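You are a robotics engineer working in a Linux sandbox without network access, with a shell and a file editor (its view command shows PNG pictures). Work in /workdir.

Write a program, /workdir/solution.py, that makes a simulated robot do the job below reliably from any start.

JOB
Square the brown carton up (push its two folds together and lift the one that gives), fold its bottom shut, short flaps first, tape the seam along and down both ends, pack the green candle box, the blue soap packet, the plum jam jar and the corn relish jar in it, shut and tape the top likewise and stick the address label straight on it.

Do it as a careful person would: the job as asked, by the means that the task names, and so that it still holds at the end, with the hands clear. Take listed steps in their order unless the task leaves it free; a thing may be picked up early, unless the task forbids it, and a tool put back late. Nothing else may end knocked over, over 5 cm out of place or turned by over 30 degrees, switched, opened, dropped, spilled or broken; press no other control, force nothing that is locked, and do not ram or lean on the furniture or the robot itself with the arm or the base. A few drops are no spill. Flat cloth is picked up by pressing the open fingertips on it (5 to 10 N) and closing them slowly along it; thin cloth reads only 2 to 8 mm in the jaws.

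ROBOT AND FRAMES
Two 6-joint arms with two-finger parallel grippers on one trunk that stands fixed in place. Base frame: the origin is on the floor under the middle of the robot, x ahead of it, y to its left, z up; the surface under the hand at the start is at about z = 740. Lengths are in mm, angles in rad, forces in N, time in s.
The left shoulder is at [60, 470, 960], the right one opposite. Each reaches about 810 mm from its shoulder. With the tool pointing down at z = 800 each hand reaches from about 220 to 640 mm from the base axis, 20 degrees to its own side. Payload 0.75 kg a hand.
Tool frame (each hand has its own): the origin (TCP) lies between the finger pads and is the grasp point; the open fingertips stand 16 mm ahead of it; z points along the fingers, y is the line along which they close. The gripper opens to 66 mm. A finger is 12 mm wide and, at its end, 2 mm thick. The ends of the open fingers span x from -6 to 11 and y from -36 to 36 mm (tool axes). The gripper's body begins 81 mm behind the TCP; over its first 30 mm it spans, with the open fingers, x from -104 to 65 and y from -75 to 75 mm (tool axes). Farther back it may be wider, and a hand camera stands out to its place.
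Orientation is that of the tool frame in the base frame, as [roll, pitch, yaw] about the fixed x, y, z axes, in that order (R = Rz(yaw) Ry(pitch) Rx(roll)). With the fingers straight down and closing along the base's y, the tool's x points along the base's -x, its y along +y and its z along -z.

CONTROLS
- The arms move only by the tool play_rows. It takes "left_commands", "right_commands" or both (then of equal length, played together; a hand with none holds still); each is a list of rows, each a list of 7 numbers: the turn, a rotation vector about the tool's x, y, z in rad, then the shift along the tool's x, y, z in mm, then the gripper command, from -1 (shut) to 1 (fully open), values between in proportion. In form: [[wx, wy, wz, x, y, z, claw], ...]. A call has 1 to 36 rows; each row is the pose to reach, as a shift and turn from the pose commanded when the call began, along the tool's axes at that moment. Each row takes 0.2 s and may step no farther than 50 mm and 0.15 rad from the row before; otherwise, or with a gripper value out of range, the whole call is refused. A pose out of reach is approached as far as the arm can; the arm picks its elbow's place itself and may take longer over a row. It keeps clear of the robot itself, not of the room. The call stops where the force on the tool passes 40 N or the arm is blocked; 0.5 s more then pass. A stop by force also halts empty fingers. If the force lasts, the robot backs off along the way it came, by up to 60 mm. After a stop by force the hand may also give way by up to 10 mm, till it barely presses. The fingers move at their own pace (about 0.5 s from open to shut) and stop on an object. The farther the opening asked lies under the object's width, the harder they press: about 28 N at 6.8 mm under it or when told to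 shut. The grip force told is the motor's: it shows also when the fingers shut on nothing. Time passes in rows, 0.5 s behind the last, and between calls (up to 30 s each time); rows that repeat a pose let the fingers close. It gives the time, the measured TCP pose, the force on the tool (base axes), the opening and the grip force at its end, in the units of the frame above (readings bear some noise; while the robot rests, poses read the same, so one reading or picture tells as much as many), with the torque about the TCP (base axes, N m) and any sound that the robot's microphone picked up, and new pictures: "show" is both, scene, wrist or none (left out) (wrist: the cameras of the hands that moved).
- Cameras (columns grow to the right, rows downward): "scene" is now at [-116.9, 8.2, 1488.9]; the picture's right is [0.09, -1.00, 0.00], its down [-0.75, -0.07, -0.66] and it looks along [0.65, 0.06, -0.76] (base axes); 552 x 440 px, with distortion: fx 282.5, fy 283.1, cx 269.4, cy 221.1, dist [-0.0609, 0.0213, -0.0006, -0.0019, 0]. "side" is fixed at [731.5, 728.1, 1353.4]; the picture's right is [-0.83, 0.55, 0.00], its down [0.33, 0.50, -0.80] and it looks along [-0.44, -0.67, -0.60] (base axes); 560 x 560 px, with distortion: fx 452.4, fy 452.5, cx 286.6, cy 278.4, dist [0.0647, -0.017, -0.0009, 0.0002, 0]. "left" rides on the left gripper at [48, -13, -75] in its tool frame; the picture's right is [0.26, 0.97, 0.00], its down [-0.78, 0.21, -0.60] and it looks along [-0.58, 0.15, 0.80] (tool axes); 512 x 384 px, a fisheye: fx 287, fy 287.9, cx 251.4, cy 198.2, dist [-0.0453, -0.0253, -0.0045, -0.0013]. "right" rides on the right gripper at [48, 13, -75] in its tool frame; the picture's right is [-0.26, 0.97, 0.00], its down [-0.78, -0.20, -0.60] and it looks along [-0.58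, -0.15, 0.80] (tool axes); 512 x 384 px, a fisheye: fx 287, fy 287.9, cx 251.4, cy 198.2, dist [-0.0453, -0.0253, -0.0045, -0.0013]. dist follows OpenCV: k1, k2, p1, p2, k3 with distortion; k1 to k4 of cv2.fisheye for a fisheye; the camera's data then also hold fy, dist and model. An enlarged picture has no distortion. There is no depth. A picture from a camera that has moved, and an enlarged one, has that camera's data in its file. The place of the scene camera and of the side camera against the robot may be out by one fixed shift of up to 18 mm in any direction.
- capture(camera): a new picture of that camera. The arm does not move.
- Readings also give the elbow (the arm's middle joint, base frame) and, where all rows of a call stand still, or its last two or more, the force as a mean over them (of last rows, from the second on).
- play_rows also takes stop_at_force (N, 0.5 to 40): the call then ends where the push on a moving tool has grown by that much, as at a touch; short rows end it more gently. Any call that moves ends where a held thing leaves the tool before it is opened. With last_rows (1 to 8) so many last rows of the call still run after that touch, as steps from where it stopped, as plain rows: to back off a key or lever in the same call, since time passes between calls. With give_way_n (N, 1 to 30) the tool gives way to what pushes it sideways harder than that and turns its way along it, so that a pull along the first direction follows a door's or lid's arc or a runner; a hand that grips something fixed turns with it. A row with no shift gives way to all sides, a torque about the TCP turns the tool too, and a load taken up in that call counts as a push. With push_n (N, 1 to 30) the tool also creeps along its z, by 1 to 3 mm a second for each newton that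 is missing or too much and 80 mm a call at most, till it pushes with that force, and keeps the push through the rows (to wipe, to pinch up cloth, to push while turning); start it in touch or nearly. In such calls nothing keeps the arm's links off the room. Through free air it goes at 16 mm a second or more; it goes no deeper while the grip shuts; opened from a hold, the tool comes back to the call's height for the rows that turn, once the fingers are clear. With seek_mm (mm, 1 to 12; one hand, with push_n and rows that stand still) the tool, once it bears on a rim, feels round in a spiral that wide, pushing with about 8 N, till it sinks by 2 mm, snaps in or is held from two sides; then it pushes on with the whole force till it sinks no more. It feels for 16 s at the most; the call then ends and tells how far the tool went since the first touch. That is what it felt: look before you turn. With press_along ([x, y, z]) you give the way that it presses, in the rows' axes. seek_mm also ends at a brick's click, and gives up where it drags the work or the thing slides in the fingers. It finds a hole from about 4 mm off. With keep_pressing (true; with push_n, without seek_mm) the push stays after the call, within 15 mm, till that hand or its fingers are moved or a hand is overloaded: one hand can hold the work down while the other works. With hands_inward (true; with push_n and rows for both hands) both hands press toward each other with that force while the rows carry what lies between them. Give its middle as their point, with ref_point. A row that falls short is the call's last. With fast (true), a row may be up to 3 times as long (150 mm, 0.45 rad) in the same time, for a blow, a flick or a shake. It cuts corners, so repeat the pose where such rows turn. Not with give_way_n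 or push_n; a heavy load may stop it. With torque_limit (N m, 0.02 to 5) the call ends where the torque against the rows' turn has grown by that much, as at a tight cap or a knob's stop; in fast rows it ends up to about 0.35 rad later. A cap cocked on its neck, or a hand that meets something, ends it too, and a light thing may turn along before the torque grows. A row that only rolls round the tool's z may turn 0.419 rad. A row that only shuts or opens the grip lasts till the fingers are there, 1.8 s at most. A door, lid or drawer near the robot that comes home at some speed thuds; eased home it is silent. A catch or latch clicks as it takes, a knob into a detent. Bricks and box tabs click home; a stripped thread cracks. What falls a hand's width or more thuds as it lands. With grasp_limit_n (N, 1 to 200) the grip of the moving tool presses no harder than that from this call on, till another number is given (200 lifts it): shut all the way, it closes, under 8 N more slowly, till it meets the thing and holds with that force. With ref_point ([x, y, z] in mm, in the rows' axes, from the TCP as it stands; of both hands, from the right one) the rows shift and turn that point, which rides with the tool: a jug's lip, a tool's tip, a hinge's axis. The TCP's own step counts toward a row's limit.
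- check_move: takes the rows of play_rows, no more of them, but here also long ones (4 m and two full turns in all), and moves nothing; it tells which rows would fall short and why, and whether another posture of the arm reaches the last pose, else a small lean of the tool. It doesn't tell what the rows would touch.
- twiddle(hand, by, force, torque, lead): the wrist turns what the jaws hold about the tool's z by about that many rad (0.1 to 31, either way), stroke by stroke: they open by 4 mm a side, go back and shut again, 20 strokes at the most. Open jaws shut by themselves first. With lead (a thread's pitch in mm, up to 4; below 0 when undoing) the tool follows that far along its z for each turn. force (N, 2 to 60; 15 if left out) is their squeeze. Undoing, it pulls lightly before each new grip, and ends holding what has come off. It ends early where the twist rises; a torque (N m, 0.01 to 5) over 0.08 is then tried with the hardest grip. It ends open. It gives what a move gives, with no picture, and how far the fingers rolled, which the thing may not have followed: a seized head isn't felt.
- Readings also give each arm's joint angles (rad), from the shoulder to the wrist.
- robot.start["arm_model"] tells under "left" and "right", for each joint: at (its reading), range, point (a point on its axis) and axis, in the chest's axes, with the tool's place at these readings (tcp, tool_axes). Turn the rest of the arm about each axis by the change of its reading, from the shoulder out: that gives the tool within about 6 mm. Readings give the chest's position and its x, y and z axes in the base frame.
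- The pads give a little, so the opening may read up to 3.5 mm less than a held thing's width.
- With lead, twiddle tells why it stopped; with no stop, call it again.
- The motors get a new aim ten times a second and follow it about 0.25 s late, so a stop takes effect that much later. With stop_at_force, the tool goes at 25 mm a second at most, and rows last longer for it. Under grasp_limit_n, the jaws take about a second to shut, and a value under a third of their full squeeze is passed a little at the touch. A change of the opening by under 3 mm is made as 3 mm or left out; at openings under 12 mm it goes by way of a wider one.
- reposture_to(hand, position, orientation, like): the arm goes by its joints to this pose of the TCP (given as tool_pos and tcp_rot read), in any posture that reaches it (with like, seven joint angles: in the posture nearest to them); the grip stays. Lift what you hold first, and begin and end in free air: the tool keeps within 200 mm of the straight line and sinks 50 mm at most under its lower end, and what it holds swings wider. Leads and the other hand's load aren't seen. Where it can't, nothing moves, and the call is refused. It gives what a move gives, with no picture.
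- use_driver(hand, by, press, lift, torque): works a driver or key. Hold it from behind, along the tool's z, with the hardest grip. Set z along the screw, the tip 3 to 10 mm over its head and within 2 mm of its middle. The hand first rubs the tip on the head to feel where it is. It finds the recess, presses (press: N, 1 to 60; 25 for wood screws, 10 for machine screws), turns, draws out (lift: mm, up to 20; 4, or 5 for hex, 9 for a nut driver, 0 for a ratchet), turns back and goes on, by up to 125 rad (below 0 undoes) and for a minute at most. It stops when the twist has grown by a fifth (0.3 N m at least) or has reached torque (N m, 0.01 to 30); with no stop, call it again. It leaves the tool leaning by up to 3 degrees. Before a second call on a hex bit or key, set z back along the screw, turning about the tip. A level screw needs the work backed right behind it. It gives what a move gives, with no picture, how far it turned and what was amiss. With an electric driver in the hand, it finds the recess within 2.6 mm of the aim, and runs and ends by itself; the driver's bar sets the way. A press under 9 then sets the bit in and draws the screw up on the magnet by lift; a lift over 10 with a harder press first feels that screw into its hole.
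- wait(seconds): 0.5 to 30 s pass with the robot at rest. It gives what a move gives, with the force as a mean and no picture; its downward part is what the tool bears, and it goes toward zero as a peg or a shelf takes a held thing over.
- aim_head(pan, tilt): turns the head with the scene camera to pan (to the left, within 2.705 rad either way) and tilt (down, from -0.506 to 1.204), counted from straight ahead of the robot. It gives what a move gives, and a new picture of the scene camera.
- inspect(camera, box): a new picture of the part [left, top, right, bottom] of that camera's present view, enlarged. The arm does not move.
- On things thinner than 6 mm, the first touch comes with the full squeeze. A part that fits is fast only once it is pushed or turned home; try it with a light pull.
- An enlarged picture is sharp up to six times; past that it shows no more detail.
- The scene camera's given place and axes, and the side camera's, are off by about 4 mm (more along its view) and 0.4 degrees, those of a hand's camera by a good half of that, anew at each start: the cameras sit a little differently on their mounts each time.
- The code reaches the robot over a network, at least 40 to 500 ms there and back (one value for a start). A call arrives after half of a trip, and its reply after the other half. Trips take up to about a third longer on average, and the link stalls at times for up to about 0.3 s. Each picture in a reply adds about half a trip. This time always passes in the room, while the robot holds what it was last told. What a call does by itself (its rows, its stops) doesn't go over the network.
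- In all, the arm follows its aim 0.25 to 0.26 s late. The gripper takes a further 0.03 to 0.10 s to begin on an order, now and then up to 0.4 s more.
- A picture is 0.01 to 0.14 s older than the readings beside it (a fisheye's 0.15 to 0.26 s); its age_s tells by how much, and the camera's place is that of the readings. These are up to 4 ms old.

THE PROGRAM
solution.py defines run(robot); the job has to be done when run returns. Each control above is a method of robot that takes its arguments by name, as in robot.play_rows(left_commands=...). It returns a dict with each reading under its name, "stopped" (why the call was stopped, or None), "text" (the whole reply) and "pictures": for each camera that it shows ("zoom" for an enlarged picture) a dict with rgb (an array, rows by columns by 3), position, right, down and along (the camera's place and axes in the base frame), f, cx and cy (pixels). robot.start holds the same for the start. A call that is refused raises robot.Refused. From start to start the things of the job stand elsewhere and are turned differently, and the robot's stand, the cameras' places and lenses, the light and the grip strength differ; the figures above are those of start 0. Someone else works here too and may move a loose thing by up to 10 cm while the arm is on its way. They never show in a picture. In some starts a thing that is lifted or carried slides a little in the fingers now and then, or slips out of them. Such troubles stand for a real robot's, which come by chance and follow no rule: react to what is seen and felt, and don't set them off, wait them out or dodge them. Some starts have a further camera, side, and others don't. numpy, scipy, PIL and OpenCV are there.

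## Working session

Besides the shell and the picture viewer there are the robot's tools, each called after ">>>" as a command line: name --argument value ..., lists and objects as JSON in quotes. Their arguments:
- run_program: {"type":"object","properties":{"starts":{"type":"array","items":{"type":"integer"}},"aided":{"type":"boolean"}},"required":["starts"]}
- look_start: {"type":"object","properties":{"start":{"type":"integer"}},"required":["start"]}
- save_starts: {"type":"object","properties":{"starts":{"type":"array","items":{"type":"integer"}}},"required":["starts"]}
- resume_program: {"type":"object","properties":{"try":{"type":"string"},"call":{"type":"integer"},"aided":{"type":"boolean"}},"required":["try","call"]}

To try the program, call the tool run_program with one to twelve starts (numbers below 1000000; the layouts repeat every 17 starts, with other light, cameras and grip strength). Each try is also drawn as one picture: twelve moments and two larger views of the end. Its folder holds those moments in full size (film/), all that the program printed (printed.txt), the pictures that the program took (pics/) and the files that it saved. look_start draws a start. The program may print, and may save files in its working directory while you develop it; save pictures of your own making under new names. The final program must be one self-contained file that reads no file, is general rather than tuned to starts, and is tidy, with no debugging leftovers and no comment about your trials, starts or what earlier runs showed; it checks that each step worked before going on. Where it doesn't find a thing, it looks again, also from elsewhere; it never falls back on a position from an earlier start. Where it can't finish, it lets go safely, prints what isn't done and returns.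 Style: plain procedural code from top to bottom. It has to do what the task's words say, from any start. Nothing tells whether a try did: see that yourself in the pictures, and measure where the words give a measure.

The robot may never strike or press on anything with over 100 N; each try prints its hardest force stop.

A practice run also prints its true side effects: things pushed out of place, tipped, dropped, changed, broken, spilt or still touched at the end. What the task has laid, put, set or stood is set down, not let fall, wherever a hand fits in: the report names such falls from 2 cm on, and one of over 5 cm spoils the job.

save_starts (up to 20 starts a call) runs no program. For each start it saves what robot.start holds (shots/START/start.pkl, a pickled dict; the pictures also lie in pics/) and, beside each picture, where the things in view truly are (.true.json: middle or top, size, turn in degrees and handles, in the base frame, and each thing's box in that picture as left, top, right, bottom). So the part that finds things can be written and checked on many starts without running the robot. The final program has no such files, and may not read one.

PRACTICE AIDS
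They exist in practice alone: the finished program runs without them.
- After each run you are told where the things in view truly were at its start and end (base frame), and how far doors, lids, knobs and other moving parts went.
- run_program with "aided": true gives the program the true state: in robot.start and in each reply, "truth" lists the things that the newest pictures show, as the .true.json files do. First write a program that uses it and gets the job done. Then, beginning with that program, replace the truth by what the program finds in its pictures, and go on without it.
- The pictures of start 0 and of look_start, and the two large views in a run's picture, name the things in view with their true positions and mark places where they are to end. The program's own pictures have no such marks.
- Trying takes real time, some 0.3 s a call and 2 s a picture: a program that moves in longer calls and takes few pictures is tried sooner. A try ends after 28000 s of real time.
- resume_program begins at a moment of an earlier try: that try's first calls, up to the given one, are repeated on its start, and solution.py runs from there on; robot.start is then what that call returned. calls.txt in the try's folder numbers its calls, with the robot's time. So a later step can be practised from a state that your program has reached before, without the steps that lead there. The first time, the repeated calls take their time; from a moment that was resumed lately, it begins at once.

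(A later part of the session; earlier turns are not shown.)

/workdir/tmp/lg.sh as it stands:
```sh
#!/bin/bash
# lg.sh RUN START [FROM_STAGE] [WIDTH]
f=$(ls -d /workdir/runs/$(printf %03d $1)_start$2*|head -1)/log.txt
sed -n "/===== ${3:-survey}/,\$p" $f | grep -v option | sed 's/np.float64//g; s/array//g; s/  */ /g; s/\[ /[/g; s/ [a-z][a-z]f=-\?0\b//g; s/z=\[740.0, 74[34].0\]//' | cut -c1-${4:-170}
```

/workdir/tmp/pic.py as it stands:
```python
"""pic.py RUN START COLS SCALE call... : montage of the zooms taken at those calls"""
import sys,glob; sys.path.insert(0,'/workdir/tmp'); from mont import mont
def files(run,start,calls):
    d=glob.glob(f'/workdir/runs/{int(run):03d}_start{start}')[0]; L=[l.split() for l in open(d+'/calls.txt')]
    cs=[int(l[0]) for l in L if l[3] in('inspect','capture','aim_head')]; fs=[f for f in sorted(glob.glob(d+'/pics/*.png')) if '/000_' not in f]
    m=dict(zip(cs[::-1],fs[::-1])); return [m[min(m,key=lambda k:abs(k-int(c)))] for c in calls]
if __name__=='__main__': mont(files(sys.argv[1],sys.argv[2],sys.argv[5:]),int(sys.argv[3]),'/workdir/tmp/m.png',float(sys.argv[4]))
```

>>> run_program --starts '[17,19,20,25,26,27,28,33]' --aided true

```text
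start 17: the program ran to its end; ended at 1294 s after 642 calls; force stops 0; side effects: none; picture: runs/090_start17/film.png
truly, at the start (base frame, mm): brown carton middle [330.0, 102.0, 742.0], turned -85.0 degrees; green candle box middle [404.0, 404.0, 760.0], turned -83.0 degrees; brown carton inside top [286.0, 98.0, 828.0], turned -85.0 degrees; blue soap packet middle [418.0, 279.0, 755.0], turned 7.0 degrees; plum jam jar middle [293.0, 464.0, 773.0], turned -162.0 degrees; corn relish jar middle [319.0, 370.0, 773.0], turned -106.0 degrees; address label middle [419.0, -360.0, 815.0], turned -74.0 degrees; brown carton front bottom flap middle [237.0, 94.0, 742.0], turned to 0.0 degrees (shut 90.0, open 0.0); brown carton back bottom flap middle [252.0, -75.0, 752.0], turned to 0.0 degrees (shut 90.0, open 0.0); brown carton back wall middle [345.0, -67.0, 752.0], turned to 178.0 degrees (shut 90.0, open 0.0); brown carton left bottom flap middle [237.0, 129.0, 749.0], turned to 0.0 degrees (shut 90.0, open 0.0); brown carton left wall middle [327.0, 137.0, 749.0], turned to 2.0 degrees (shut 90.0, open 0.0); brown carton front top flap middle [423.0, 111.0, 742.0], turned to 0.0 degrees (shut 90.0, open 0.0); brown carton left top flap middle [416.0, 146.0, 749.0], turned to 0.0 degrees (shut 90.0, open 0.0); brown carton back top flap middle [439.0, -58.0, 752.0], turned to 0.0 degrees (shut 90.0, open 0.0); red tape gun middle [596.0, 426.0, 769.0], turned -77.0 degrees
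truly, at the end (base frame, mm): brown carton middle [303.0, 77.0, 792.0], turned 38.0 degrees; green candle box middle [417.0, -23.0, 766.0], turned 39.0 degrees; brown carton inside top [357.0, 8.0, 748.0], turned 38.0 degrees; plum jam jar middle [393.0, 66.0, 781.0], turned 177.0 degrees; corn relish jar middle [341.0, 28.0, 777.0], turned -97.0 degrees; address label middle [383.0, -26.0, 847.0], turned -50.0 degrees; label feeder middle [444.0, -353.0, 777.0], turned -74.0 degrees
truly, parts that move: brown carton front bottom flap turns from 90 (shut) to 0 (open) degrees: 0 at the start, -1.1 to 90.5 on the way, 90 at the end; brown carton back bottom flap turns from 90 (shut) to 0 (open) degrees: 0 at the start, -12.2 to 90.3 on the way, 90 at the end; brown carton back wall turns from 90 (shut) to 0 (open) degrees: 178 at the start, 45 to 178 on the way, 91.7 at the end; brown carton left bottom flap turns from 90 (shut) to 0 (open) degrees: 0 at the start, 0 to 172 on the way, 91.4 at the end; brown carton left wall turns from 90 (shut) to 0 (open) degrees: 2 at the start, 2 to 135 on the way, 88.3 at the end; brown carton front top flap turns from 90 (shut) to 0 (open) degrees: 0 at the start, -85 to 90.3 on the way, 87.5 at the end; brown carton left top flap turns from 90 (shut) to 0 (open) degrees: 0 at the start, 0 to 161.2 on the way, 89.7 at the end; brown carton back top flap turns from 90 (shut) to 0 (open) degrees: 0 at the start, -84.9 to 90.3 on the way, 87.8 at the end
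open_carton: the carton did not open
done 1291.0

start 19: the program ran to its end; ended at 1040 s after 528 calls; force stops 0; side effects: none; picture: runs/090_start19/film.png
truly, at the start (base frame, mm): brown carton middle [426.0, 11.0, 742.0], turned -86.0 degrees; green candle box middle [463.0, 357.0, 760.0], turned -48.0 degrees; brown carton inside top [382.0, 7.0, 828.0], turned -86.0 degrees; blue soap packet middle [468.0, 209.0, 755.0], turned 14.0 degrees; plum jam jar middle [332.0, 316.0, 773.0], turned -75.0 degrees; corn relish jar middle [377.0, 233.0, 773.0], turned -95.0 degrees; address label middle [472.0, -403.0, 815.0], turned -129.0 degrees; brown carton front bottom flap middle [332.0, 4.0, 742.0], turned to 0.0 degrees (shut 90.0, open 0.0); brown carton left bottom flap middle [334.0, 39.0, 749.0], turned to 0.0 degrees (shut 90.0, open 0.0); brown carton back bottom flap middle [345.0, -166.0, 752.0], turned to 0.0 degrees (shut 90.0, open 0.0); brown carton left wall middle [423.0, 46.0, 749.0], turned to 2.0 degrees (shut 90.0, open 0.0); brown carton back wall middle [439.0, -159.0, 752.0], turned to 178.0 degrees (shut 90.0, open 0.0); brown carton front top flap middle [520.0, 17.0, 742.0], turned to 0.0 degrees (shut 90.0, open 0.0); brown carton left top flap middle [513.0, 52.0, 749.0], turned to 0.0 degrees (shut 90.0, open 0.0); brown carton back top flap middle [532.0, -152.0, 752.0], turned to 0.0 degrees (shut 90.0, open 0.0); label feeder middle [493.0, -419.0, 777.0], turned -129.0 degrees
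truly, at the end (base frame, mm): brown carton middle [299.0, 257.0, 792.0], turned 33.0 degrees; green candle box middle [408.0, 148.0, 767.0], turned 31.0 degrees; brown carton inside top [345.0, 184.0, 748.0], turned 33.0 degrees; blue soap packet middle [403.0, 150.0, 801.0], turned -148.0 degrees; plum jam jar middle [397.0, 231.0, 781.0], turned 169.0 degrees; corn relish jar middle [333.0, 196.0, 777.0], turned 148.0 degrees; address label middle [472.0, -403.0, 815.0], turned -129.0 degrees; brown carton front top flap middle [317.0, 228.0, 869.0], turned to 53.4 degrees (shut 90.0, open 0.0); label feeder middle [493.0, -419.0, 777.0], turned -129.0 degrees; brown carton right top flap middle [414.0, 226.0, 840.0], turned to 88.7 degrees (shut 90.0, open 0.0); brown carton right wall middle [450.0, 250.0, 792.0], turned to 88.3 degrees (shut 90.0, open 0.0)
truly, parts that move: brown carton front bottom flap turns from 90 (shut) to 0 (open) degrees: 0 at the start, -0.5 to 90.3 on the way, 90 at the end; brown carton left bottom flap turns from 90 (shut) to 0 (open) degrees: 0 at the start, 0 to 171.5 on the way, 89.8 at the end; brown carton back bottom flap turns from 90 (shut) to 0 (open) degrees: 0 at the start, -11.8 to 90.3 on the way, 90 at the end; brown carton left wall turns from 90 (shut) to 0 (open) degrees: 2 at the start, 2 to 135 on the way, 88.3 at the end; brown carton back wall turns from 90 (shut) to 0 (open) degrees: 178 at the start, 45 to 178 on the way, 91.7 at the end; brown carton front top flap turns from 90 (shut) to 0 (open) degrees: 0 at the start, -83.5 to 90.3 on the way, 53.4 at the end; brown carton left top flap turns from 90 (shut) to 0 (open) degrees: 0 at the start, 0 to 160.4 on the way, 88.7 at the end; brown carton back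 top flap turns from 90 (shut) to 0 (open) degrees: 0 at the start, -79.4 to 90.3 on the way, 52.7 at the end
seal: the long flaps are not held shut
seal: the work does not stay put
seal: the left hand cannot reach [ 162.   71. 1016.]
stopped in row 17 (left hand): the arm was blocked; the commanded pose is now the measured one
seal: the right hand cannot reach [471. 124. 913.]
TROUBLE in seal2 given up []

start 20: the program ran to its end; ended at 920 s after 503 calls; force stops 0; side effects: farm carton left is still touched; picture: runs/090_start20/film.png
truly, at the start (base frame, mm): brown carton middle [415.0, 5.0, 742.0], turned -90.0 degrees; green candle box middle [415.0, 325.0, 760.0], turned 98.0 degrees; brown carton inside top [370.0, 5.0, 828.0], turned -90.0 degrees; blue soap packet middle [410.0, 198.0, 755.0], turned -4.0 degrees; plum jam jar middle [311.0, 368.0, 773.0], turned 159.0 degrees; corn relish jar middle [305.0, 205.0, 773.0], turned -90.0 degrees; address label middle [495.0, -400.0, 815.0], turned -90.0 degrees; brown carton back bottom flap middle [321.0, -165.0, 752.0], turned to 0.0 degrees (shut 90.0, open 0.0); brown carton back wall middle [415.0, -165.0, 752.0], turned to 178.0 degrees (shut 90.0, open 0.0); brown carton front bottom flap middle [321.0, 5.0, 742.0], turned to 0.0 degrees (shut 90.0, open 0.0); brown carton right bottom flap middle [325.0, -200.0, 745.0], turned to -0.0 degrees (shut 90.0, open 0.0); brown carton left bottom flap middle [325.0, 40.0, 749.0], turned to 0.0 degrees (shut 90.0, open 0.0); brown carton right wall middle [415.0, -200.0, 745.0], turned to 2.0 degrees (shut 90.0, open 0.0); brown carton left wall middle [415.0, 40.0, 749.0], turned to 2.0 degrees (shut 90.0, open 0.0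); brown carton back top flap middle [509.0, -165.0, 752.0], turned to 0.0 degrees (shut 90.0, open 0.0); red tape gun middle [550.0, 306.0, 769.0], turned -82.0 degrees
truly, at the end (base frame, mm): brown carton middle [288.0, 215.0, 792.0], turned 21.0 degrees; green candle box middle [376.0, 98.0, 767.0], turned 23.0 degrees; brown carton inside top [319.0, 134.0, 748.0], turned 21.0 degrees; blue soap packet middle [372.0, 94.0, 802.0], turned -156.0 degrees; plum jam jar middle [376.0, 170.0, 781.0], turned 91.0 degrees; corn relish jar middle [315.0, 140.0, 777.0], turned -67.0 degrees; address label middle [495.0, -400.0, 815.0], turned -90.0 degrees; label feeder middle [521.0, -400.0, 777.0], turned -90.0 degrees; brown carton front top flap middle [300.0, 184.0, 871.0], turned to 50.1 degrees (shut 90.0, open 0.0)
truly, parts that move: brown carton back bottom flap turns from 90 (shut) to 0 (open) degrees: 0 at the start, -14.1 to 90.4 on the way, 90 at the end; brown carton back wall turns from 90 (shut) to 0 (open) degrees: 178 at the start, 45 to 178 on the way, 91.7 at the end; brown carton front bottom flap turns from 90 (shut) to 0 (open) degrees: 0 at the start, -1.6 to 90.4 on the way, 90 at the end; brown carton right bottom flap turns from 90 (shut) to 0 (open) degrees: -0 at the start, -0 to 172 on the way, 89.7 at the end; brown carton left bottom flap turns from 90 (shut) to 0 (open) degrees: 0 at the start, 0 to 172 on the way, 89.9 at the end; brown carton right wall turns from 90 (shut) to 0 (open) degrees: 2 at the start, 2 to 135 on the way, 88.3 at the end; brown carton left wall turns from 90 (shut) to 0 (open) degrees: 2 at the start, 2 to 135 on the way, 88.3 at the end; brown carton back top flap turns from 90 (shut) to 0 (open) degrees: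 0 at the start, -84.6 to 2.1 on the way, -39 at the end
seal: the left hand cannot reach [524. 358. 825.]
seal: the work does not stay put
seal: the carton is not to be seen
seal: the carton is not to be seen
TROUBLE in seal2 given up []

start 25: the program ran to its end; ended at 1165 s after 535 calls; force stops 0; side effects: none; picture: runs/090_start25/film.png
truly, at the start (base frame, mm): brown carton middle [447.0, -31.0, 742.0], turned -68.0 degrees; green candle box middle [499.0, 329.0, 760.0], turned -92.0 degrees; brown carton inside top [405.0, -47.0, 828.0], turned -68.0 degrees; blue soap packet middle [513.0, 203.0, 755.0], turned 61.0 degrees; plum jam jar middle [382.0, 314.0, 773.0], turned -113.0 degrees; corn relish jar middle [398.0, 206.0, 773.0], turned -77.0 degrees; address label middle [656.0, -368.0, 815.0], turned -80.0 degrees; brown carton front bottom flap middle [359.0, -65.0, 742.0], turned to 0.0 degrees (shut 90.0, open 0.0); brown carton left bottom flap middle [350.0, -31.0, 749.0], turned to 0.0 degrees (shut 90.0, open 0.0); brown carton back bottom flap middle [422.0, -223.0, 752.0], turned to 0.0 degrees (shut 90.0, open 0.0); brown carton left wall middle [434.0, 2.0, 749.0], turned to 2.0 degrees (shut 90.0, open 0.0); brown carton back wall middle [509.0, -188.0, 752.0], turned to 178.0 degrees (shut 90.0, open 0.0); brown carton left top flap middle [517.0, 35.0, 749.0], turned to 0.0 degrees (shut 90.0, open 0.0); brown carton front top flap middle [534.0, 4.0, 742.0], turned to 0.0 degrees (shut 90.0, open 0.0); brown carton back top flap middle [596.0, -154.0, 752.0], turned to 0.0 degrees (shut 90.0, open 0.0)
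truly, at the end (base frame, mm): brown carton middle [322.0, 208.0, 792.0], turned 23.0 degrees; green candle box middle [412.0, 87.0, 767.0], turned 25.0 degrees; brown carton inside top [356.0, 128.0, 748.0], turned 23.0 degrees; blue soap packet middle [411.0, 88.0, 802.0], turned -155.0 degrees; plum jam jar middle [416.0, 168.0, 781.0], turned 75.0 degrees; corn relish jar middle [348.0, 146.0, 777.0], turned -83.0 degrees; address label middle [656.0, -368.0, 815.0], turned -80.0 degrees; brown carton front top flap middle [335.0, 177.0, 870.0], turned to 51.0 degrees (shut 90.0, open 0.0)
truly, parts that move: brown carton front bottom flap turns from 90 (shut) to 0 (open) degrees: 0 at the start, -0.5 to 90.7 on the way, 90 at the end; brown carton left bottom flap turns from 90 (shut) to 0 (open) degrees: 0 at the start, 0 to 171.4 on the way, 89.8 at the end; brown carton back bottom flap turns from 90 (shut) to 0 (open) degrees: 0 at the start, -13.7 to 90.7 on the way, 90 at the end; brown carton left wall turns from 90 (shut) to 0 (open) degrees: 2 at the start, 2 to 135 on the way, 88.6 at the end; brown carton back wall turns from 90 (shut) to 0 (open) degrees: 178 at the start, 45 to 178 on the way, 91.4 at the end; brown carton left top flap turns from 90 (shut) to 0 (open) degrees: 0 at the start, 0 to 161.1 on the way, 88.6 at the end; brown carton front top flap turns from 90 (shut) to 0 (open) degrees: 0 at the start, -85.1 to 90.3 on the way, 51 at the end; brown carton back top flap turns from 90 (shut) to 0 (open) degrees: 0 at the start, -81.6 to 1.6 on the way, -40.8 at the end
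seal: the left hand cannot reach [612. 360. 825.]
seal: the carton is not to be seen
seal: the left hand cannot reach [615. 363. 825.]
seal: the carton is not to be seen
TROUBLE in seal2 given up []

start 26: the program ran to its end; ended at 286 s after 183 calls; force stops 0; side effects: none; picture: runs/090_start26/film.png
truly, at the start (base frame, mm): brown carton middle [466.0, -82.0, 742.0], turned -109.0 degrees; green candle box middle [473.0, 333.0, 760.0], turned -102.0 degrees; brown carton inside top [424.0, -68.0, 828.0], turned -109.0 degrees; blue soap packet middle [472.0, 110.0, 755.0], turned -12.0 degrees; plum jam jar middle [369.0, 322.0, 773.0], turned -14.0 degrees; corn relish jar middle [360.0, 135.0, 773.0], turned 38.0 degrees; address label middle [574.0, -412.0, 815.0], turned -79.0 degrees; brown carton back bottom flap middle [322.0, -213.0, 752.0], turned to 0.0 degrees (shut 90.0, open 0.0); brown carton left bottom flap middle [392.0, -20.0, 749.0], turned to 0.0 degrees (shut 90.0, open 0.0); brown carton right bottom flap middle [315.0, -247.0, 745.0], turned to -0.0 degrees (shut 90.0, open 0.0); brown carton back wall middle [411.0, -243.0, 752.0], turned to 178.0 degrees (shut 90.0, open 0.0); brown carton front bottom flap middle [377.0, -52.0, 742.0], turned to 0.0 degrees (shut 90.0, open 0.0); brown carton right wall middle [400.0, -276.0, 745.0], turned to 2.0 degrees (shut 90.0, open 0.0); brown carton left wall middle [477.0, -49.0, 749.0], turned to 2.0 degrees (shut 90.0, open 0.0); brown carton back top flap middle [500.0, -273.0, 752.0], turned to 0.0 degrees (shut 90.0, open 0.0); red tape gun middle [631.0, 281.0, 769.0], turned -76.0 degrees
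truly, at the end (base frame, mm): brown carton middle [391.0, 82.0, 876.0], turned -166.0 degrees; green candle box middle [473.0, 333.0, 760.0], turned -102.0 degrees; brown carton inside top [412.0, -2.0, 921.0], turned -166.0 degrees; blue soap packet middle [393.0, 421.0, 755.0], turned -12.0 degrees; plum jam jar middle [369.0, 322.0, 773.0], turned -14.0 degrees; corn relish jar middle [506.0, 225.0, 773.0], turned 38.0 degrees; address label middle [574.0, -412.0, 815.0], turned -79.0 degrees; label feeder middle [599.0, -407.0, 777.0], turned -79.0 degrees
truly, parts that move: brown carton back bottom flap turns from 90 (shut) to 0 (open) degrees: 0 at the start, -12.8 to 0 on the way, -1.5 at the end; brown carton left bottom flap turns from 90 (shut) to 0 (open) degrees: 0 at the start, 0 to 0 on the way, 0 at the end; brown carton right bottom flap turns from 90 (shut) to 0 (open) degrees: -0 at the start, -0 to 0.1 on the way, 0.1 at the end; brown carton back wall turns from 90 (shut) to 0 (open) degrees: 178 at the start, 45 to 178 on the way, 94.3 at the end; brown carton front bottom flap turns from 90 (shut) to 0 (open) degrees: 0 at the start, 0 to 0.1 on the way, 0.1 at the end; brown carton right wall turns from 90 (shut) to 0 (open) degrees: 2 at the start, 2 to 135 on the way, 85.7 at the end; brown carton left wall turns from 90 (shut) to 0 (open) degrees: 2 at the start, 2 to 135 on the way, 85.7 at the end; brown carton back top flap turns from 90 (shut) to 0 (open) degrees: 0 at the start, 0 to 1.3 on the way, 1.3 at the end
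fold_bottom_short_flaps: the left hand cannot reach [ 428.   87. 1059.]
fold_bottom_short_flaps: the left hand cannot reach [ 430.   87. 1059.]
fold_bottom_short_flaps: the left hand cannot reach [ 430.   87. 1059.]
fold_bottom_short_flaps: the left hand cannot reach [ 430.   87. 1059.]
TROUBLE in fold_bottom_short_flaps given up []

start 27: the program ran to its end; ended at 716 s after 369 calls; force stops 0; side effects: none; picture: runs/090_start27/film.png
truly, at the start (base frame, mm): green candle box middle [422.0, 253.0, 760.0], turned -20.0 degrees; brown carton inside top [413.0, -55.0, 828.0], turned -93.0 degrees; blue soap packet middle [459.0, 398.0, 755.0], turned 127.0 degrees; plum jam jar middle [347.0, 357.0, 773.0], turned 126.0 degrees; corn relish jar middle [340.0, 148.0, 773.0], turned -83.0 degrees; address label middle [463.0, -422.0, 815.0], turned -121.0 degrees; brown carton back bottom flap middle [356.0, -222.0, 752.0], turned to 0.0 degrees (shut 90.0, open 0.0); brown carton front bottom flap middle [364.0, -53.0, 742.0], turned to 0.0 degrees (shut 90.0, open 0.0); brown carton left bottom flap middle [369.0, -18.0, 749.0], turned to 0.0 degrees (shut 90.0, open 0.0); brown carton right bottom flap middle [359.0, -258.0, 745.0], turned to -0.0 degrees (shut 90.0, open 0.0); brown carton back wall middle [450.0, -226.0, 752.0], turned to 178.0 degrees (shut 90.0, open 0.0); brown carton left wall middle [459.0, -22.0, 749.0], turned to 2.0 degrees (shut 90.0, open 0.0); brown carton right wall middle [449.0, -262.0, 745.0], turned to 2.0 degrees (shut 90.0, open 0.0); brown carton back top flap middle [544.0, -230.0, 752.0], turned to 0.0 degrees (shut 90.0, open 0.0); brown carton front top flap middle [551.0, -61.0, 742.0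], turned to 0.0 degrees (shut 90.0, open 0.0); brown carton left top flap middle [549.0, -25.0, 749.0], turned to 0.0 degrees (shut 90.0, open 0.0)
truly, at the end (base frame, mm): brown carton middle [344.0, 60.0, 876.0], turned -147.0 degrees; green candle box middle [366.0, 253.0, 760.0], turned -19.0 degrees; brown carton inside top [391.0, -13.0, 921.0], turned -147.0 degrees; blue soap packet middle [459.0, 398.0, 755.0], turned 127.0 degrees; plum jam jar middle [347.0, 357.0, 773.0], turned 126.0 degrees; corn relish jar middle [489.0, 296.0, 773.0], turned -83.0 degrees; address label middle [463.0, -422.0, 815.0], turned -121.0 degrees; label feeder middle [485.0, -435.0, 777.0], turned -121.0 degrees
truly, parts that move: brown carton back bottom flap turns from 90 (shut) to 0 (open) degrees: 0 at the start, -12.4 to 90.4 on the way, 90.4 at the end; brown carton front bottom flap turns from 90 (shut) to 0 (open) degrees: 0 at the start, -1 to 90.5 on the way, 90.4 at the end; brown carton left bottom flap turns from 90 (shut) to 0 (open) degrees: 0 at the start, 0 to 171.4 on the way, 92.8 at the end; brown carton right bottom flap turns from 90 (shut) to 0 (open) degrees: -0 at the start, -0 to 172 on the way, 92.8 at the end; brown carton back wall turns from 90 (shut) to 0 (open) degrees: 178 at the start, 45 to 178 on the way, 90.5 at the end; brown carton left wall turns from 90 (shut) to 0 (open) degrees: 2 at the start, 2 to 135 on the way, 89.5 at the end; brown carton right wall turns from 90 (shut) to 0 (open) degrees: 2 at the start, 2 to 135 on the way, 89.5 at the end; brown carton back top flap turns from 90 (shut) to 0 (open) degrees: 0 at the start, -0.8 to 2.6 on the way, 0.1 at the end
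seal: stopped in row 4 (left hand): the arm was blocked; the commanded pose is now the measured one
stopped in row 5 (left hand): the arm was blocked; the commanded pose is now the measured one
seal: the left hand cannot reach [255.  54. 825.]
seal: the left hand cannot reach [ 255. -145.  825.]
seal: the left hand cannot reach [ 255. -149.  825.]
TROUBLE in seal given up []

start 28: the program ran to its end; ended at 250 s after 145 calls; force stops 0; side effects: none; picture: runs/090_start28/film.png
truly, at the start (base frame, mm): brown carton middle [322.0, 52.0, 742.0], turned -80.0 degrees; green candle box middle [359.0, 437.0, 760.0], turned -92.0 degrees; brown carton inside top [278.0, 45.0, 828.0], turned -80.0 degrees; blue soap packet middle [363.0, 340.0, 755.0], turned -1.0 degrees; plum jam jar middle [282.0, 440.0, 773.0], turned -179.0 degrees; corn relish jar middle [273.0, 312.0, 773.0], turned -25.0 degrees; address label middle [407.0, -308.0, 815.0], turned -123.0 degrees; brown carton left wall middle [316.0, 87.0, 749.0], turned to 2.0 degrees (shut 90.0, open 0.0); brown carton front top flap middle [414.0, 68.0, 742.0], turned to 0.0 degrees (shut 90.0, open 0.0); brown carton left top flap middle [405.0, 102.0, 749.0], turned to 0.0 degrees (shut 90.0, open 0.0); brown carton back wall middle [351.0, -115.0, 752.0], turned to 178.0 degrees (shut 90.0, open 0.0); brown carton back top flap middle [443.0, -99.0, 752.0], turned to 0.0 degrees (shut 90.0, open 0.0); brown carton front bottom flap middle [229.0, 37.0, 742.0], turned to 0.0 degrees (shut 90.0, open 0.0); brown carton left bottom flap middle [227.0, 72.0, 749.0], turned to 0.0 degrees (shut 90.0, open 0.0); brown carton back bottom flap middle [258.0, -131.0, 752.0],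 turned to 0.0 degrees (shut 90.0, open 0.0); leaflet middle [661.0, 16.0, 873.0], turned -100.0 degrees
truly, at the end (base frame, mm): brown carton middle [365.0, 119.0, 742.0], turned -83.0 degrees; green candle box middle [359.0, 437.0, 760.0], turned -92.0 degrees; brown carton inside top [321.0, 114.0, 829.0], turned -83.0 degrees; blue soap packet middle [363.0, 340.0, 755.0], turned -1.0 degrees; plum jam jar middle [282.0, 440.0, 773.0], turned -179.0 degrees; corn relish jar middle [273.0, 312.0, 773.0], turned -25.0 degrees; address label middle [407.0, -308.0, 815.0], turned -123.0 degrees; label feeder middle [429.0, -322.0, 777.0], turned -123.0 degrees; red tape gun middle [517.0, 445.0, 769.0], turned -100.0 degrees
truly, parts that move: brown carton left wall turns from 90 (shut) to 0 (open) degrees: 2 at the start, 2 to 2 on the way, 2 at the end; brown carton front top flap turns from 90 (shut) to 0 (open) degrees: 0 at the start, 0 to 0 on the way, 0 at the end; brown carton left top flap turns from 90 (shut) to 0 (open) degrees: 0 at the start, 0 to 0 on the way, 0 at the end; brown carton back wall turns from 90 (shut) to 0 (open) degrees: 178 at the start, 178 to 178 on the way, 178 at the end; brown carton back top flap turns from 90 (shut) to 0 (open) degrees: 0 at the start, -0.2 to 0 on the way, -0.2 at the end; brown carton front bottom flap turns from 90 (shut) to 0 (open) degrees: 0 at the start, 0 to 0 on the way, -0 at the end; brown carton left bottom flap turns from 90 (shut) to 0 (open) degrees: 0 at the start, 0 to 0 on the way, 0 at the end; brown carton back bottom flap turns from 90 (shut) to 0 (open) degrees: 0 at the start, 0 to 0 on the way, 0 at the end
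open_carton: the carton is not to be seen
open_carton: the carton is not to be seen
open_carton: the carton is not to be seen
open_carton: the carton is not to be seen
TROUBLE in open_carton given up []

start 33: the program ran to its end; ended at 557 s after 321 calls; force stops 0; side effects: none; picture: runs/090_start33/film.png
truly, at the start (base frame, mm): brown carton middle [359.0, 124.0, 742.0], turned -88.0 degrees; green candle box middle [450.0, 439.0, 760.0], turned -88.0 degrees; brown carton inside top [315.0, 122.0, 828.0], turned -88.0 degrees; blue soap packet middle [396.0, 326.0, 755.0], turned 16.0 degrees; plum jam jar middle [299.0, 486.0, 773.0], turned -104.0 degrees; corn relish jar middle [288.0, 373.0, 773.0], turned 111.0 degrees; address label middle [448.0, -246.0, 815.0], turned -77.0 degrees; brown carton back bottom flap middle [272.0, -49.0, 752.0], turned to 0.0 degrees (shut 90.0, open 0.0); brown carton back wall middle [365.0, -46.0, 752.0], turned to 178.0 degrees (shut 90.0, open 0.0); brown carton front bottom flap middle [266.0, 121.0, 742.0], turned to 0.0 degrees (shut 90.0, open 0.0); brown carton left bottom flap middle [268.0, 156.0, 749.0], turned to 0.0 degrees (shut 90.0, open 0.0); brown carton left wall middle [358.0, 159.0, 749.0], turned to 2.0 degrees (shut 90.0, open 0.0); brown carton back top flap middle [459.0, -42.0, 752.0], turned to 0.0 degrees (shut 90.0, open 0.0); brown carton front top flap middle [453.0, 127.0, 742.0], turned to 0.0 degrees (shut 90.0, open 0.0); brown carton left top flap middle [448.0, 162.0, 749.0], turned to 0.0 degrees (shut 90.0, open 0.0); red tape gun middle [585.0, 490.0, 769.0], turned -95.0 degrees
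truly, at the end (base frame, mm): brown carton middle [241.0, 23.0, 876.0], turned -120.0 degrees; green candle box middle [450.0, 439.0, 760.0], turned -88.0 degrees; brown carton inside top [316.0, -21.0, 921.0], turned -120.0 degrees; blue soap packet middle [396.0, 326.0, 755.0], turned 16.0 degrees; plum jam jar middle [299.0, 486.0, 773.0], turned -104.0 degrees; corn relish jar middle [288.0, 373.0, 773.0], turned 111.0 degrees; address label middle [448.0, -246.0, 815.0], turned -77.0 degrees
truly, parts that move: brown carton back bottom flap turns from 90 (shut) to 0 (open) degrees: 0 at the start, -14.5 to 90.5 on the way, 90.4 at the end; brown carton back wall turns from 90 (shut) to 0 (open) degrees: 178 at the start, 45 to 178 on the way, 91.1 at the end; brown carton front bottom flap turns from 90 (shut) to 0 (open) degrees: 0 at the start, -0.7 to 90.7 on the way, 90.6 at the end; brown carton left bottom flap turns from 90 (shut) to 0 (open) degrees: 0 at the start, 0 to 172 on the way, 100.2 at the end; brown carton left wall turns from 90 (shut) to 0 (open) degrees: 2 at the start, 2 to 135 on the way, 88.9 at the end; brown carton back top flap turns from 90 (shut) to 0 (open) degrees: 0 at the start, -0.3 to 1.7 on the way, 0.6 at the end; brown carton front top flap turns from 90 (shut) to 0 (open) degrees: 0 at the start, 0 to 2.1 on the way, 1 at the end; brown carton left top flap turns from 90 (shut) to 0 (open) degrees: 0 at the start, 0 to 0.9 on the way, 0.7 at the end
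seal: the left hand cannot reach [ 502.  155. 1176.]
the left hand cannot reach [ 522.  171. 1186.]
seal: the plum jam jar is not to be seen
seal: the tape does not cover the seam
seal: the left hand cannot reach [ 74. 112. 825.]
TROUBLE in seal given up []
```

```bash
cd /workdir && tmp/lg.sh 90 20 seal2 200 | head -22; tmp/lg.sh 90 25 seal2 200 | head -16;  tmp/lg.sh 90 19 seal2 200 | head -20; tmp/lg.sh 90 17 seal2 200 | head -18
```

```text
[420 762.2] ===== seal2
[420 762.2] ===== shut_top()
[423 771.5] look [369. -2.] yaw 33 wall 92 m 0.89 err [-1. -0. -0. 1.] btf=-42 ftf=-42
[426 779.4] short flaps l: e=[-1.3 0.5 3.8] F=[1. -2. 7.] gap=0 r: e=[3.8 4.6 6.2] F=[3. 4. 4.] gap=66
[427 779.4] true [369. -2.] yaw 33 wall 92 ftf=-42 ltf=104 rtf=104
[432 797.0] look [374. -5.] yaw 31 wall 92 m 0.91 err [1. 1. 0. 0.] btf=-57 ftf=-42 ltf=90 rtf=104
[436 807.1] back flap l: e=[-1.7 3. -1. ] F=[1. -1. 3.] gap=0 r: e=[7.5 -3.5 13. ] F=[-2. -9. 14.] gap=0
[437 807.1] true [379. 39.] yaw 19 wall 92 btf=-48 ftf=-42 ltf=90 rtf=102
[440 815.4] look [380. 40.] yaw 18 wall 92 m 0.76 err [1. -1. -1. 1.] btf=-49 ftf=-29 ltf=90 rtf=84
[442 817.0] look [380. 41.] yaw 19 wall 92 m 0.77 err [0. -0. -0. 1.] btf=-49 ftf=-32 ltf=90 rtf=84
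[444 825.5] folded l: e=[6. 0.5 9.5] F=[1. 4. 10.] gap=0 r: e=[6.8 -2.7 10.4] F=[2. -3. 10.] gap=0
[445 825.5] true [380. 42.] yaw 18 wall 92 btf=-51 ftf=90 ltf=90 rtf=90
[448 830.5] holding l: e=[9.1 2.3 9.3] F=[0. 4. 11.] gap=0 r: e=[12.8 -9.7 8.6] F=[8. -3. 8.] gap=66
[450 832.4] look [374. 62.] yaw 9 wall 91 m 0.69 err [2. 1. 0. -0.] btf=-64 ftf=52 ltf=90 rtf=93
[450 832.4] marks [7692. 8164.]
[450 832.4] ===== take_gun() #
[450 832.4] TROUBLE the left hand cannot reach [524. 358. 825.] seal:2130 tape_seam:1738 g:2262 take_gun:1584 grip:1560 approach:526 choose:2203 choose:456
[457 849.3] marks [3856. 4008.]
[458 849.3] look [374. 62.] yaw 9 wall 91 m 0.58 err [6. 1. 0. 3.] 
[459 849.3] saw tape [555. 309. -75.] m 0.55
[459 849.3] ===== fold_long_flaps() #
[462 860.1] look [365. 79.] yaw 12 wall 90 m 0.61 err [3. 1. -0. -2.] btf=-42 ftf=50 ltf=90 rtf=86
[427 931.5] ===== seal2
[427 931.5] ===== shut_top()
[430 943.6] look [394. 8.] yaw 33 wall 92 m 0.85 err [-2. 5. -0. 1.] btf=-42 ftf=-44
[435 955.4] short flaps l: e=[2.9 -2.3 11.1] F=[2. -2. 5.] gap=0 r: e=[4.8 4.3 9.3] F=[3. 4. 6.] gap=66
[436 955.4] true [396. 3.] yaw 33 wall 91 ftf=-44 ltf=99 rtf=94
[440 968.2] look [394. 7.] yaw 33 wall 92 m 0.81 err [-3. 4. -0. 1.] btf=-59 ftf=-44 ltf=89 rtf=95
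[444 980.2] back flap l: e=[4.3 1. 6.7] F=[2. -1. 4.] gap=0 r: e=[13.6 -7.6 17.6] F=[-4. -9. 14.] gap=0
[445 980.2] true [401. 44.] yaw 23 wall 91 btf=-54 ftf=-44 ltf=89 rtf=95
[448 989.7] look [398. 50.] yaw 23 wall 91 m 0.68 err [-2. 6. 1. 0.] btf=-54 ftf=-33 ltf=89 rtf=79
[450 991.9] look [399. 53.] yaw 21 wall 91 m 0.69 err [-2. 6. 0. 0.] btf=-57 ftf=-34 ltf=89 rtf=82
[455 1004.8] folded l: e=[3.8 2.1 7.6] F=[-1. 3. 8.] gap=0 r: e=[11. -6.1 12.3] F=[-1. -6. 10.] gap=0
[456 1004.8] true [401. 49.] yaw 20 wall 91 btf=-58 ftf=90 ltf=90 rtf=90
[461 1013.5] holding l: e=[5.7 3.1 7.1] F=[1. 1. 5.] gap=0 r: e=[11.8 -8.9 7.9] F=[8. 2. 8.] gap=66
[463 1015.7] look [399. 71.] yaw 11 wall 91 m 0.70 err [-3. 5. -0. -0.] btf=-71 ftf=53 ltf=89 rtf=92
[463 1015.7] marks [7546. 8116.]
[463 1015.7] ===== take_gun() #
[404 789.5] ===== seal2
[404 789.5] ===== shut_top()
[408 801.5] look [367. 11.] yaw 33 wall 93 m 0.92 err [0. 6. -0. 1.] btf=-40 ftf=-42
[411 809.8] short flaps l: e=[-0.5 -1.6 2.6] F=[0. -2. 6.] gap=0 r: e=[5.2 4.5 9.8] F=[4. 4. 5.] gap=66
[412 809.8] true [367. 5.] yaw 33 wall 92 ftf=-42 ltf=98 rtf=104
[416 821.9] look [372. 12.] yaw 32 wall 92 m 0.88 err [0. 5. -1. 0.] btf=-56 ftf=-42 ltf=88 rtf=104
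[421 833.2] back flap l: e=[-1.4 0.1 -1.7] F=[-0. -1. 2.] gap=0 r: e=[7.1 -2. 12.1] F=[0. -5. 11.] gap=0
[422 833.2] true [376. 55.] yaw 20 wall 92 btf=-49 ftf=-42 ltf=88 rtf=99
[425 841.8] look [377. 59.] yaw 19 wall 93 m 0.74 err [0. 3. -1. 1.] btf=-49 ftf=-29 ltf=88 rtf=84
[427 843.7] look [377. 59.] yaw 19 wall 93 m 0.76 err [0. 4. -1. 1.] btf=-49 ftf=-32 ltf=88 rtf=84
[429 852.4] folded l: e=[3.7 -0.6 8.5] F=[-1. 3. 9.] gap=0 r: e=[6.8 -1.7 11.5] F=[2. -4. 11.] gap=0
[430 852.4] true [377. 56.] yaw 20 wall 92 btf=-49 ftf=90 ltf=90 rtf=90
[433 857.7] holding l: e=[7.3 2.3 8.5] F=[2. 2. 10.] gap=0 r: e=[9.8 -8.3 9. ] F=[6. -1. 8.] gap=66
[435 859.7] look [376. 78.] yaw 10 wall 93 m 0.67 err [1. 4. -0. 0.] btf=-66 ftf=52 ltf=90 rtf=90
[435 859.7] marks [7411. 8126.]
[435 859.7] TROUBLE the long flaps are not held shut seal:2127 g:2262 shut_top:1976 hold_seam:1502
[442 877.5] marks [3920. 4009.]
[443 877.5] look [376. 78.] yaw 10 wall 93 m 0.60 err [8. 5. -0. 5.] 
[444 877.5] saw tape [604. 352. -84.] m 0.55
[444 877.5] ===== fold_long_flaps() #
[478 951.3] ===== seal2
[478 951.3] ===== shut_top()
[481 963.4] look [356. 16.] yaw 39 wall 93 m 0.84 err [-5. 0. -1. 1.] btf=-43 ftf=-44
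[486 974.9] short flaps l: e=[2.9 -3.6 4.6] F=[2. -2. 5.] gap=0 r: e=[1.3 1. 5.9] F=[4. 3. 5.] gap=66
[487 974.9] true [362. 15.] yaw 40 wall 92 ftf=-44 ltf=105 rtf=100
[491 987.5] look [354. 10.] yaw 39 wall 94 m 0.89 err [-5. 0. -0. 2.] btf=-56 ftf=-44 ltf=89 rtf=101
[496 1000.1] back flap l: e=[1.4 -4.3 3.2] F=[2. -2. 5.] gap=0 r: e=[-3.5 0.5 8.4] F=[2. -1. 7.] gap=0
[497 1000.1] true [359. 10.] yaw 39 wall 92 btf=90 ftf=-44 ltf=90 rtf=102
[500 1010.8] look [354. 12.] yaw 39 wall 93 m 0.86 err [-5. 2. -0. 1.] btf=90 ftf=-44 ltf=90 rtf=90
[505 1023.5] folded l: e=[2.1 -0.8 6.9] F=[-0. 2. 9.] gap=0 r: e=[-3.9 0.8 8. ] F=[-0. -0. 6.] gap=0
[506 1023.5] true [360. 10.] yaw 39 wall 92 btf=90 ftf=90 ltf=90 rtf=90
[507 1027.5] holding l: e=[2.2 -0.8 6.9] F=[-1. -0. 10.] gap=0 r: e=[0.1 0.3 22.7] F=[1. -1. 8.] gap=66
[509 1029.8] look [356. 12.] yaw 38 wall 93 m 0.87 err [-4. 1. -1. 1.] btf=80 ftf=81 ltf=90 rtf=90
[509 1029.8] marks [8992. 9016.]
[509 1029.8] ===== take_gun() #
[512 1040.2] saw tape [592. 413. -77.] m 0.37 err [4. -5. -0.]
[518 1056.7] gun up l: e=[2.8 0.1 -10.1] F=[1. -0. -8.] gap=22 r: e=[-0.5 0.7 23.7] F=[2. 1. 7.] gap=66
[518 1056.7] ===== tape_near_end() #
```

```bash
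cd /workdir && export OMP_NUM_THREADS=1 && python3 tmp/pic.py 90 20 3 0.8 427 432 437; grep -n "shut_top.*option" runs/090_start20/log.txt runs/090_start17/log.txt runs/089_start23/log.txt | cut -c1-150; grep -h -A3 "short flaps" runs/089_start2[23]/log.txt runs/084_start1/log.txt | grep look | cut -c1-150
```

```text
runs/090_start20/log.txt:243:[420 762.2]    shut_top left option 1/8 margin 0.39 q4 1.01 elbow 0.69 {}
runs/090_start20/log.txt:244:[421 764.9]    shut_top right option 4/8 margin 0.80 q4 0.30 elbow 1.66 {}
runs/090_start20/log.txt:248:[429 786.7]    shut_top right option 0/4 margin 0.46 q4 0.35 elbow 1.19 {'arm': 7}
runs/090_start20/log.txt:252:[438 809.6]    shut_top left option 5/8 margin 0.66 q4 0.55 elbow 1.49 {}
runs/090_start20/log.txt:254:[440 815.4]    shut_top left option 1/8 margin 0.69 q4 0.49 elbow 1.54 {}
runs/090_start17/log.txt:276:[478 951.3]    shut_top left option 1/8 margin 0.59 q4 0.87 elbow 1.06 {}
runs/090_start17/log.txt:277:[479 955.1]    shut_top right option 5/8 margin 0.80 q4 0.28 elbow 1.66 {}
runs/090_start17/log.txt:281:[489 982.9]    shut_top right option 2/4 margin 0.41 q4 0.41 elbow 1.15 {'arm': 8}
runs/090_start17/log.txt:285:[498 1003.3]    shut_top left option 5/8 margin 0.71 q4 0.39 elbow 1.71 {}
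runs/089_start23/log.txt:239:[419 745.3]    shut_top left option 1/8 margin 0.56 q4 0.89 elbow 1.00 {}
runs/089_start23/log.txt:240:[420 747.7]    shut_top right option 7/8 margin 0.82 q4 0.20 elbow 1.76 {}
runs/089_start23/log.txt:244:[429 770.2]    shut_top right option 2/4 margin 0.45 q4 0.39 elbow 1.23 {'arm': 8}
runs/089_start23/log.txt:248:[437 786.7]    shut_top left option 5/8 margin 0.75 q4 0.43 elbow 1.65 {}
[472 852.7] look [368.   1.] yaw 49 wall 92 m 0.88 err [2. 1. 0. 1.] btf=-38 ftf=-42 ltf=89 rtf=103
[431 774.7] look [358.   4.] yaw 37 wall 92 m 0.85 err [-11.  -1.  -0.   0.] btf=-38 ftf=-42 ltf=86 rtf=101
[470 883.6] look [364.  10.] yaw 40 wall 93 m 0.91 err [ 1. -0.  0.  2.] btf=-40 ftf=-45 ltf=87 rtf=104
```

View /workdir/tmp/m.png

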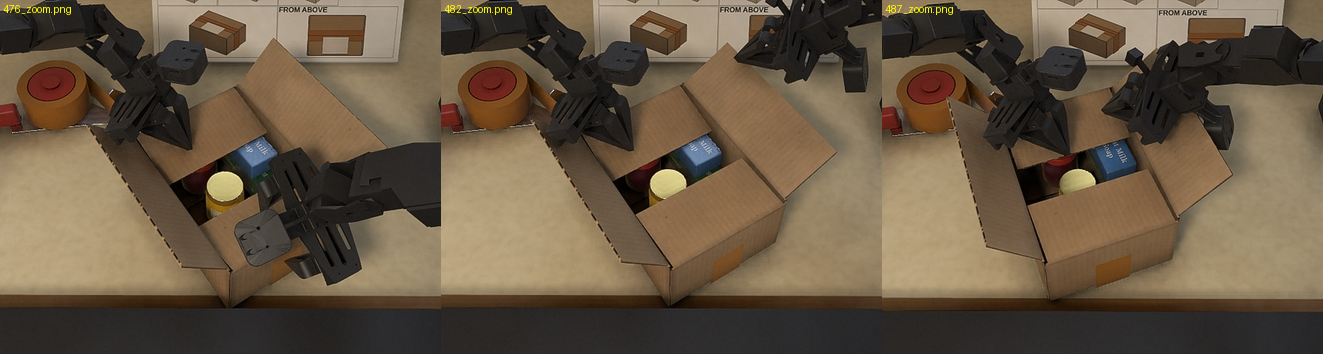

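```bash
cd /workdir && tmp/lg.sh 90 17 open_carton 180 | head -48; echo; tmp/lg.sh 90 26 stand_up 180 | head -14; grep "stand_up.*option" runs/090_start26/log.txt; echo; tmp/lg.sh 90 28 open_carton 180 | head -16
```

```text
[48 111.2] ===== open_carton
[48 111.2] ===== free_carton()
[50 120.8] look [336. 19.] yaw 95 wall 2 m 0.92 err [-1. 2. 0. 0.] 
[62 136.6] dragged l: e=[-1. -0.2 0.3] F=[4. 2. 3.] gap=66 r: e=[-11.1 3.8 -0.4] F=[-10. -6. 15.] gap=51
[64 138.2] look [358. 20.] yaw 98 wall 2 m 0.94 err [-2. 1. -0. 0.] 
[64 138.2] ===== square_up()
[67 147.7] look [357. 20.] yaw 98 wall 2 m 0.93 err [-3. 1. -0. 0.] 
[81 164.9] touch -2.1 -9.3
[94 180.7] squeezed at 9.0 l: e=[2.3 0.9 0.5] F=[-5. 24. -0.] gap=0 r: e=[1.2 1.7 1.1] F=[4. -19. -1.] gap=58
[96 184.4] lifted -9.8 l: e=[2.5 -0.2 0.7] F=[-4. 14. -2.] gap=0 r: e=[2.7 4. 11.9] F=[1. -12. 2.] gap=56
[97 184.4] true [358. 49.] yaw 98 wall 33 
[98 186.9] arc l: e=[3.4 -0.8 -1.4] F=[1. 7. -5.] gap=0 r: e=[2.7 4.3 11.1] F=[-2. -11. 6.] gap=55
[99 188.8] arc l: e=[-0.1 0.1 -2.2] F=[-3. 6. 0.] gap=0 r: e=[-1.1 4.8 8.8] F=[-4. -6. 1.] gap=55
[100 190.7] arc l: e=[-0.1 0.9 -2.8] F=[-4. 4. -0.] gap=0 r: e=[1.9 -0. 6.8] F=[-3. -7. -0.] gap=54
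[114 209.1] caged l: e=[0.5 -0.2 -2.2] F=[-4. 2. 1.] gap=0 r: e=[-6.3 -13.6 -34.9] F=[-3. -3. 0.] gap=66
[115 209.1] true [371. -26.] yaw 99 wall 25 
[124 224.0] bent l: e=[-0.6 1.8 -2.9] F=[1. -0. -3.] gap=0 r: e=[-4.6 -15.6 -37.3] F=[-3. -4. 1.] gap=66
[125 224.0] true [371. -26.] yaw 99 wall 25 
[132 233.0] bent l: e=[-0.6 1.8 -2.9] F=[1. -1. -3.] gap=0 r: e=[-3.5 -15.9 -37.5] F=[-3. -6. 0.] gap=66
[133 233.0] true [370. -27.] yaw 99 wall 21 
[135 236.0] look [369. -26.] yaw 99 wall 21 m 0.92 err [-2. 1. -0. -0.] 
[135 236.0] TROUBLE the carton did not open open_carton:1348 g:2262 square_up:1268
[142 249.3] marks [10892. 7695. 10884. 10850. 6983.]
[143 249.3] look [369. -26.] yaw 99 wall 20 m 0.95 err [-1. 1. -0. -0.] 
[144 249.3] saw tape [599. 424. -79.] m 0.60
[144 249.3] saw candle [403. 403. -87.] m 0.68 err [-1. -1. -4.]
[144 249.3] saw soap [419. 280. -170.] m 0.64 err [1. 1. 3.]
[144 249.3] saw jam [290. 462. 0.] m 0.64 err [-3. -2. 0.]
[144 249.3] saw relish [314. 369. 0.] m 0.62 err [-5. -1. 0.]
[144 249.3] ===== square_up()
[147 261.4] look [369. -26.] yaw 99 wall 21 m 0.95 err [-1. 1. -0. -0.] 
[159 278.6] arc l: e=[0.4 -4.2 2.9] F=[1. 4. -3.] gap=0 r: e=[-5.9 8.5 6.2] F=[-2. -9. 6.] gap=55
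[160 280.5] arc l: e=[-1.3 -1.2 2.4] F=[-4. 6. 2.] gap=0 r: e=[-6.9 6.1 4.5] F=[0. -2. -2.] gap=54
[161 282.5] arc l: e=[0. 1. 0.8] F=[-4. 5. 3.] gap=0 r: e=[-3.6 2.5 4.9] F=[5. 3. -1.] gap=54
[164 288.9] caged l: e=[2.9 1. 0.5] F=[-4. 7. 2.] gap=0 r: e=[0.9 -4.6 6.4] F=[-4. -9. 14.] gap=66
[165 288.9] true [388. -77.] yaw 96 wall 92 
[168 298.1] bent l: e=[1.2 0.2 2. ] F=[4. 2. 1.] gap=0 r: e=[-0.6 3.4 6.9] F=[-0. 0. 10.] gap=66
[169 298.1] true [384. -49.] yaw 96 wall 111 
[172 302.7] bent l: e=[1.2 0.3 2. ] F=[5. 1. 2.] gap=0 r: e=[-5.4 1.6 -8. ] F=[3. 2. 12.] gap=66
[173 302.7] true [378. -36.] yaw 97 wall 135 
[175 305.5] look [376. -77.] yaw 97 wall 119 m 0.84 err [-4. 1. 0. -1.] 
[175 305.5] ===== stand_up()
[177 310.8] look [377. -77.] yaw 97 wall 119 m 0.83 err [-3. 1. -0. -1.] 
[182 317.6] left holds l: e=[-0.7 1.7 -6.4] F=[1. -0. 4.] gap=0 r: e=[-10.2 -5.5 -13.9] F=[3. 3. -2.] gap=66
[184 319.4] look [378. -86.] yaw 97 wall 126 m 0.85 err [-3. 2. -0. -1.] 
[186 321.4] look [378. -90.] yaw 97 wall 123 m 0.82 err [-3. 1. 0. -1.] 
[189 332.2] look [379. -90.] yaw 97 wall 123 m 0.78 err [-2. 2. 0. -1.] 
[193 338.7] pinched l: e=[0.7 3.5 -5.8] F=[0. 0. -1.] gap=0 r: e=[1.4 -2.2 -2.2] F=[0. 0. -5.] gap=3

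[121 202.6] ===== stand_up()
[123 207.0] look [437. -131.] yaw 77 wall 120 m 0.84 err [-3. -4. 0. -1.] 
[128 212.1] left holds l: e=[-1.3 3.2 -11.5] F=[2. 0. 4.] gap=0 r: e=[-4.3 -5.5 -11.9] F=[5. 4. -1.] gap=66
[130 213.5] look [435. -143.] yaw 77 wall 132 m 0.91 err [-3. -4. -0. -0.] 
[132 215.2] look [432. -153.] yaw 77 wall 122 m 0.84 err [-3. -4. -0. -1.] 
[135 224.7] look [432. -153.] yaw 77 wall 122 m 0.84 err [-4. -4. -0. -0.] 
[141 231.1] pinched l: e=[-0.5 2.3 -9.6] F=[-0. -0. -3.] gap=0 r: e=[0.5 2.5 -0.3] F=[0. -1. -2.] gap=3
[148 247.1] look [403. -9.] yaw 14 wall 87 m 0.90 err [-3. -5. -0. 1.] 
[148 247.1] ===== fold_bottom_short_flaps
[148 247.1] TROUBLE the left hand cannot reach [428. 87. 1059.] fold_bottom_short_flaps:1443 draw_into_place:1371 approach:526 choose:2203 choose:456
[155 257.2] marks [7742.]
[156 257.2] look [404. -8.] yaw 14 wall 86 m 0.88 err [-3. -5. -0. -0.] 
[157 257.2] saw tape [633. 268. -75.] m 0.53
[157 257.2] saw candle [473. 327. -106.] m 0.66 err [-0. -6. -4.]
[121 202.6]    stand_up left option 5/12 margin 0.34 q4 1.09 elbow 0.40 {}
[132 215.2]    stand_up right option 1/36 margin 0.74 q4 0.64 elbow 1.11 {}

[55 113.3] ===== open_carton
[55 113.3] ===== free_carton()
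[57 125.1] look [169. -165.] yaw 112 wall 3 m 0.00 err [-167. -133. 12. 1.] 
[58 125.1] look [107. -180.] yaw 100 wall -17 m 0.00 err [-230. -148. 0. -19.] 
[59 125.1] look [65. -174.] yaw 88 wall 23 m 0.00 err [-272. -142. -12. 21.] 
[59 125.1] TROUBLE the carton is not to be seen open_carton:1345 g:2262 free_carton:1177 approach:528 look_at_carton:980
[66 140.1] marks [-30. 18. -688. -1103. -582.]
[67 140.1] look [93. -171.] yaw 100 wall 2 m 0.00 err [-244. -140. 0. 0.] 
[68 140.1] look [93. -158.] yaw 100 wall -18 m 0.00 err [-243. -126. 0. -20.] 
[69 140.1] look [335. -30.] yaw 100 wall 3 m 0.95 err [-2. 2. 0. 0.] 
[70 140.1] saw tape [517. 448. -99.] m 0.37 err [-0. 3. 1.]
[70 140.1] saw candle [357. 443. -92.] m 0.87 err [-2. 6. 0.]
[70 140.1] saw soap [360. 344. -180.] m 0.67 err [-3. 4. 1.]
[70 140.1] saw jam [279. 445. -0.] m 0.56 err [-3. 5. 0.]
[70 140.1] saw relish [267. 315. 0.] m 0.60 err [-6. 3. 0.]
[70 140.1] ===== free_carton()
```

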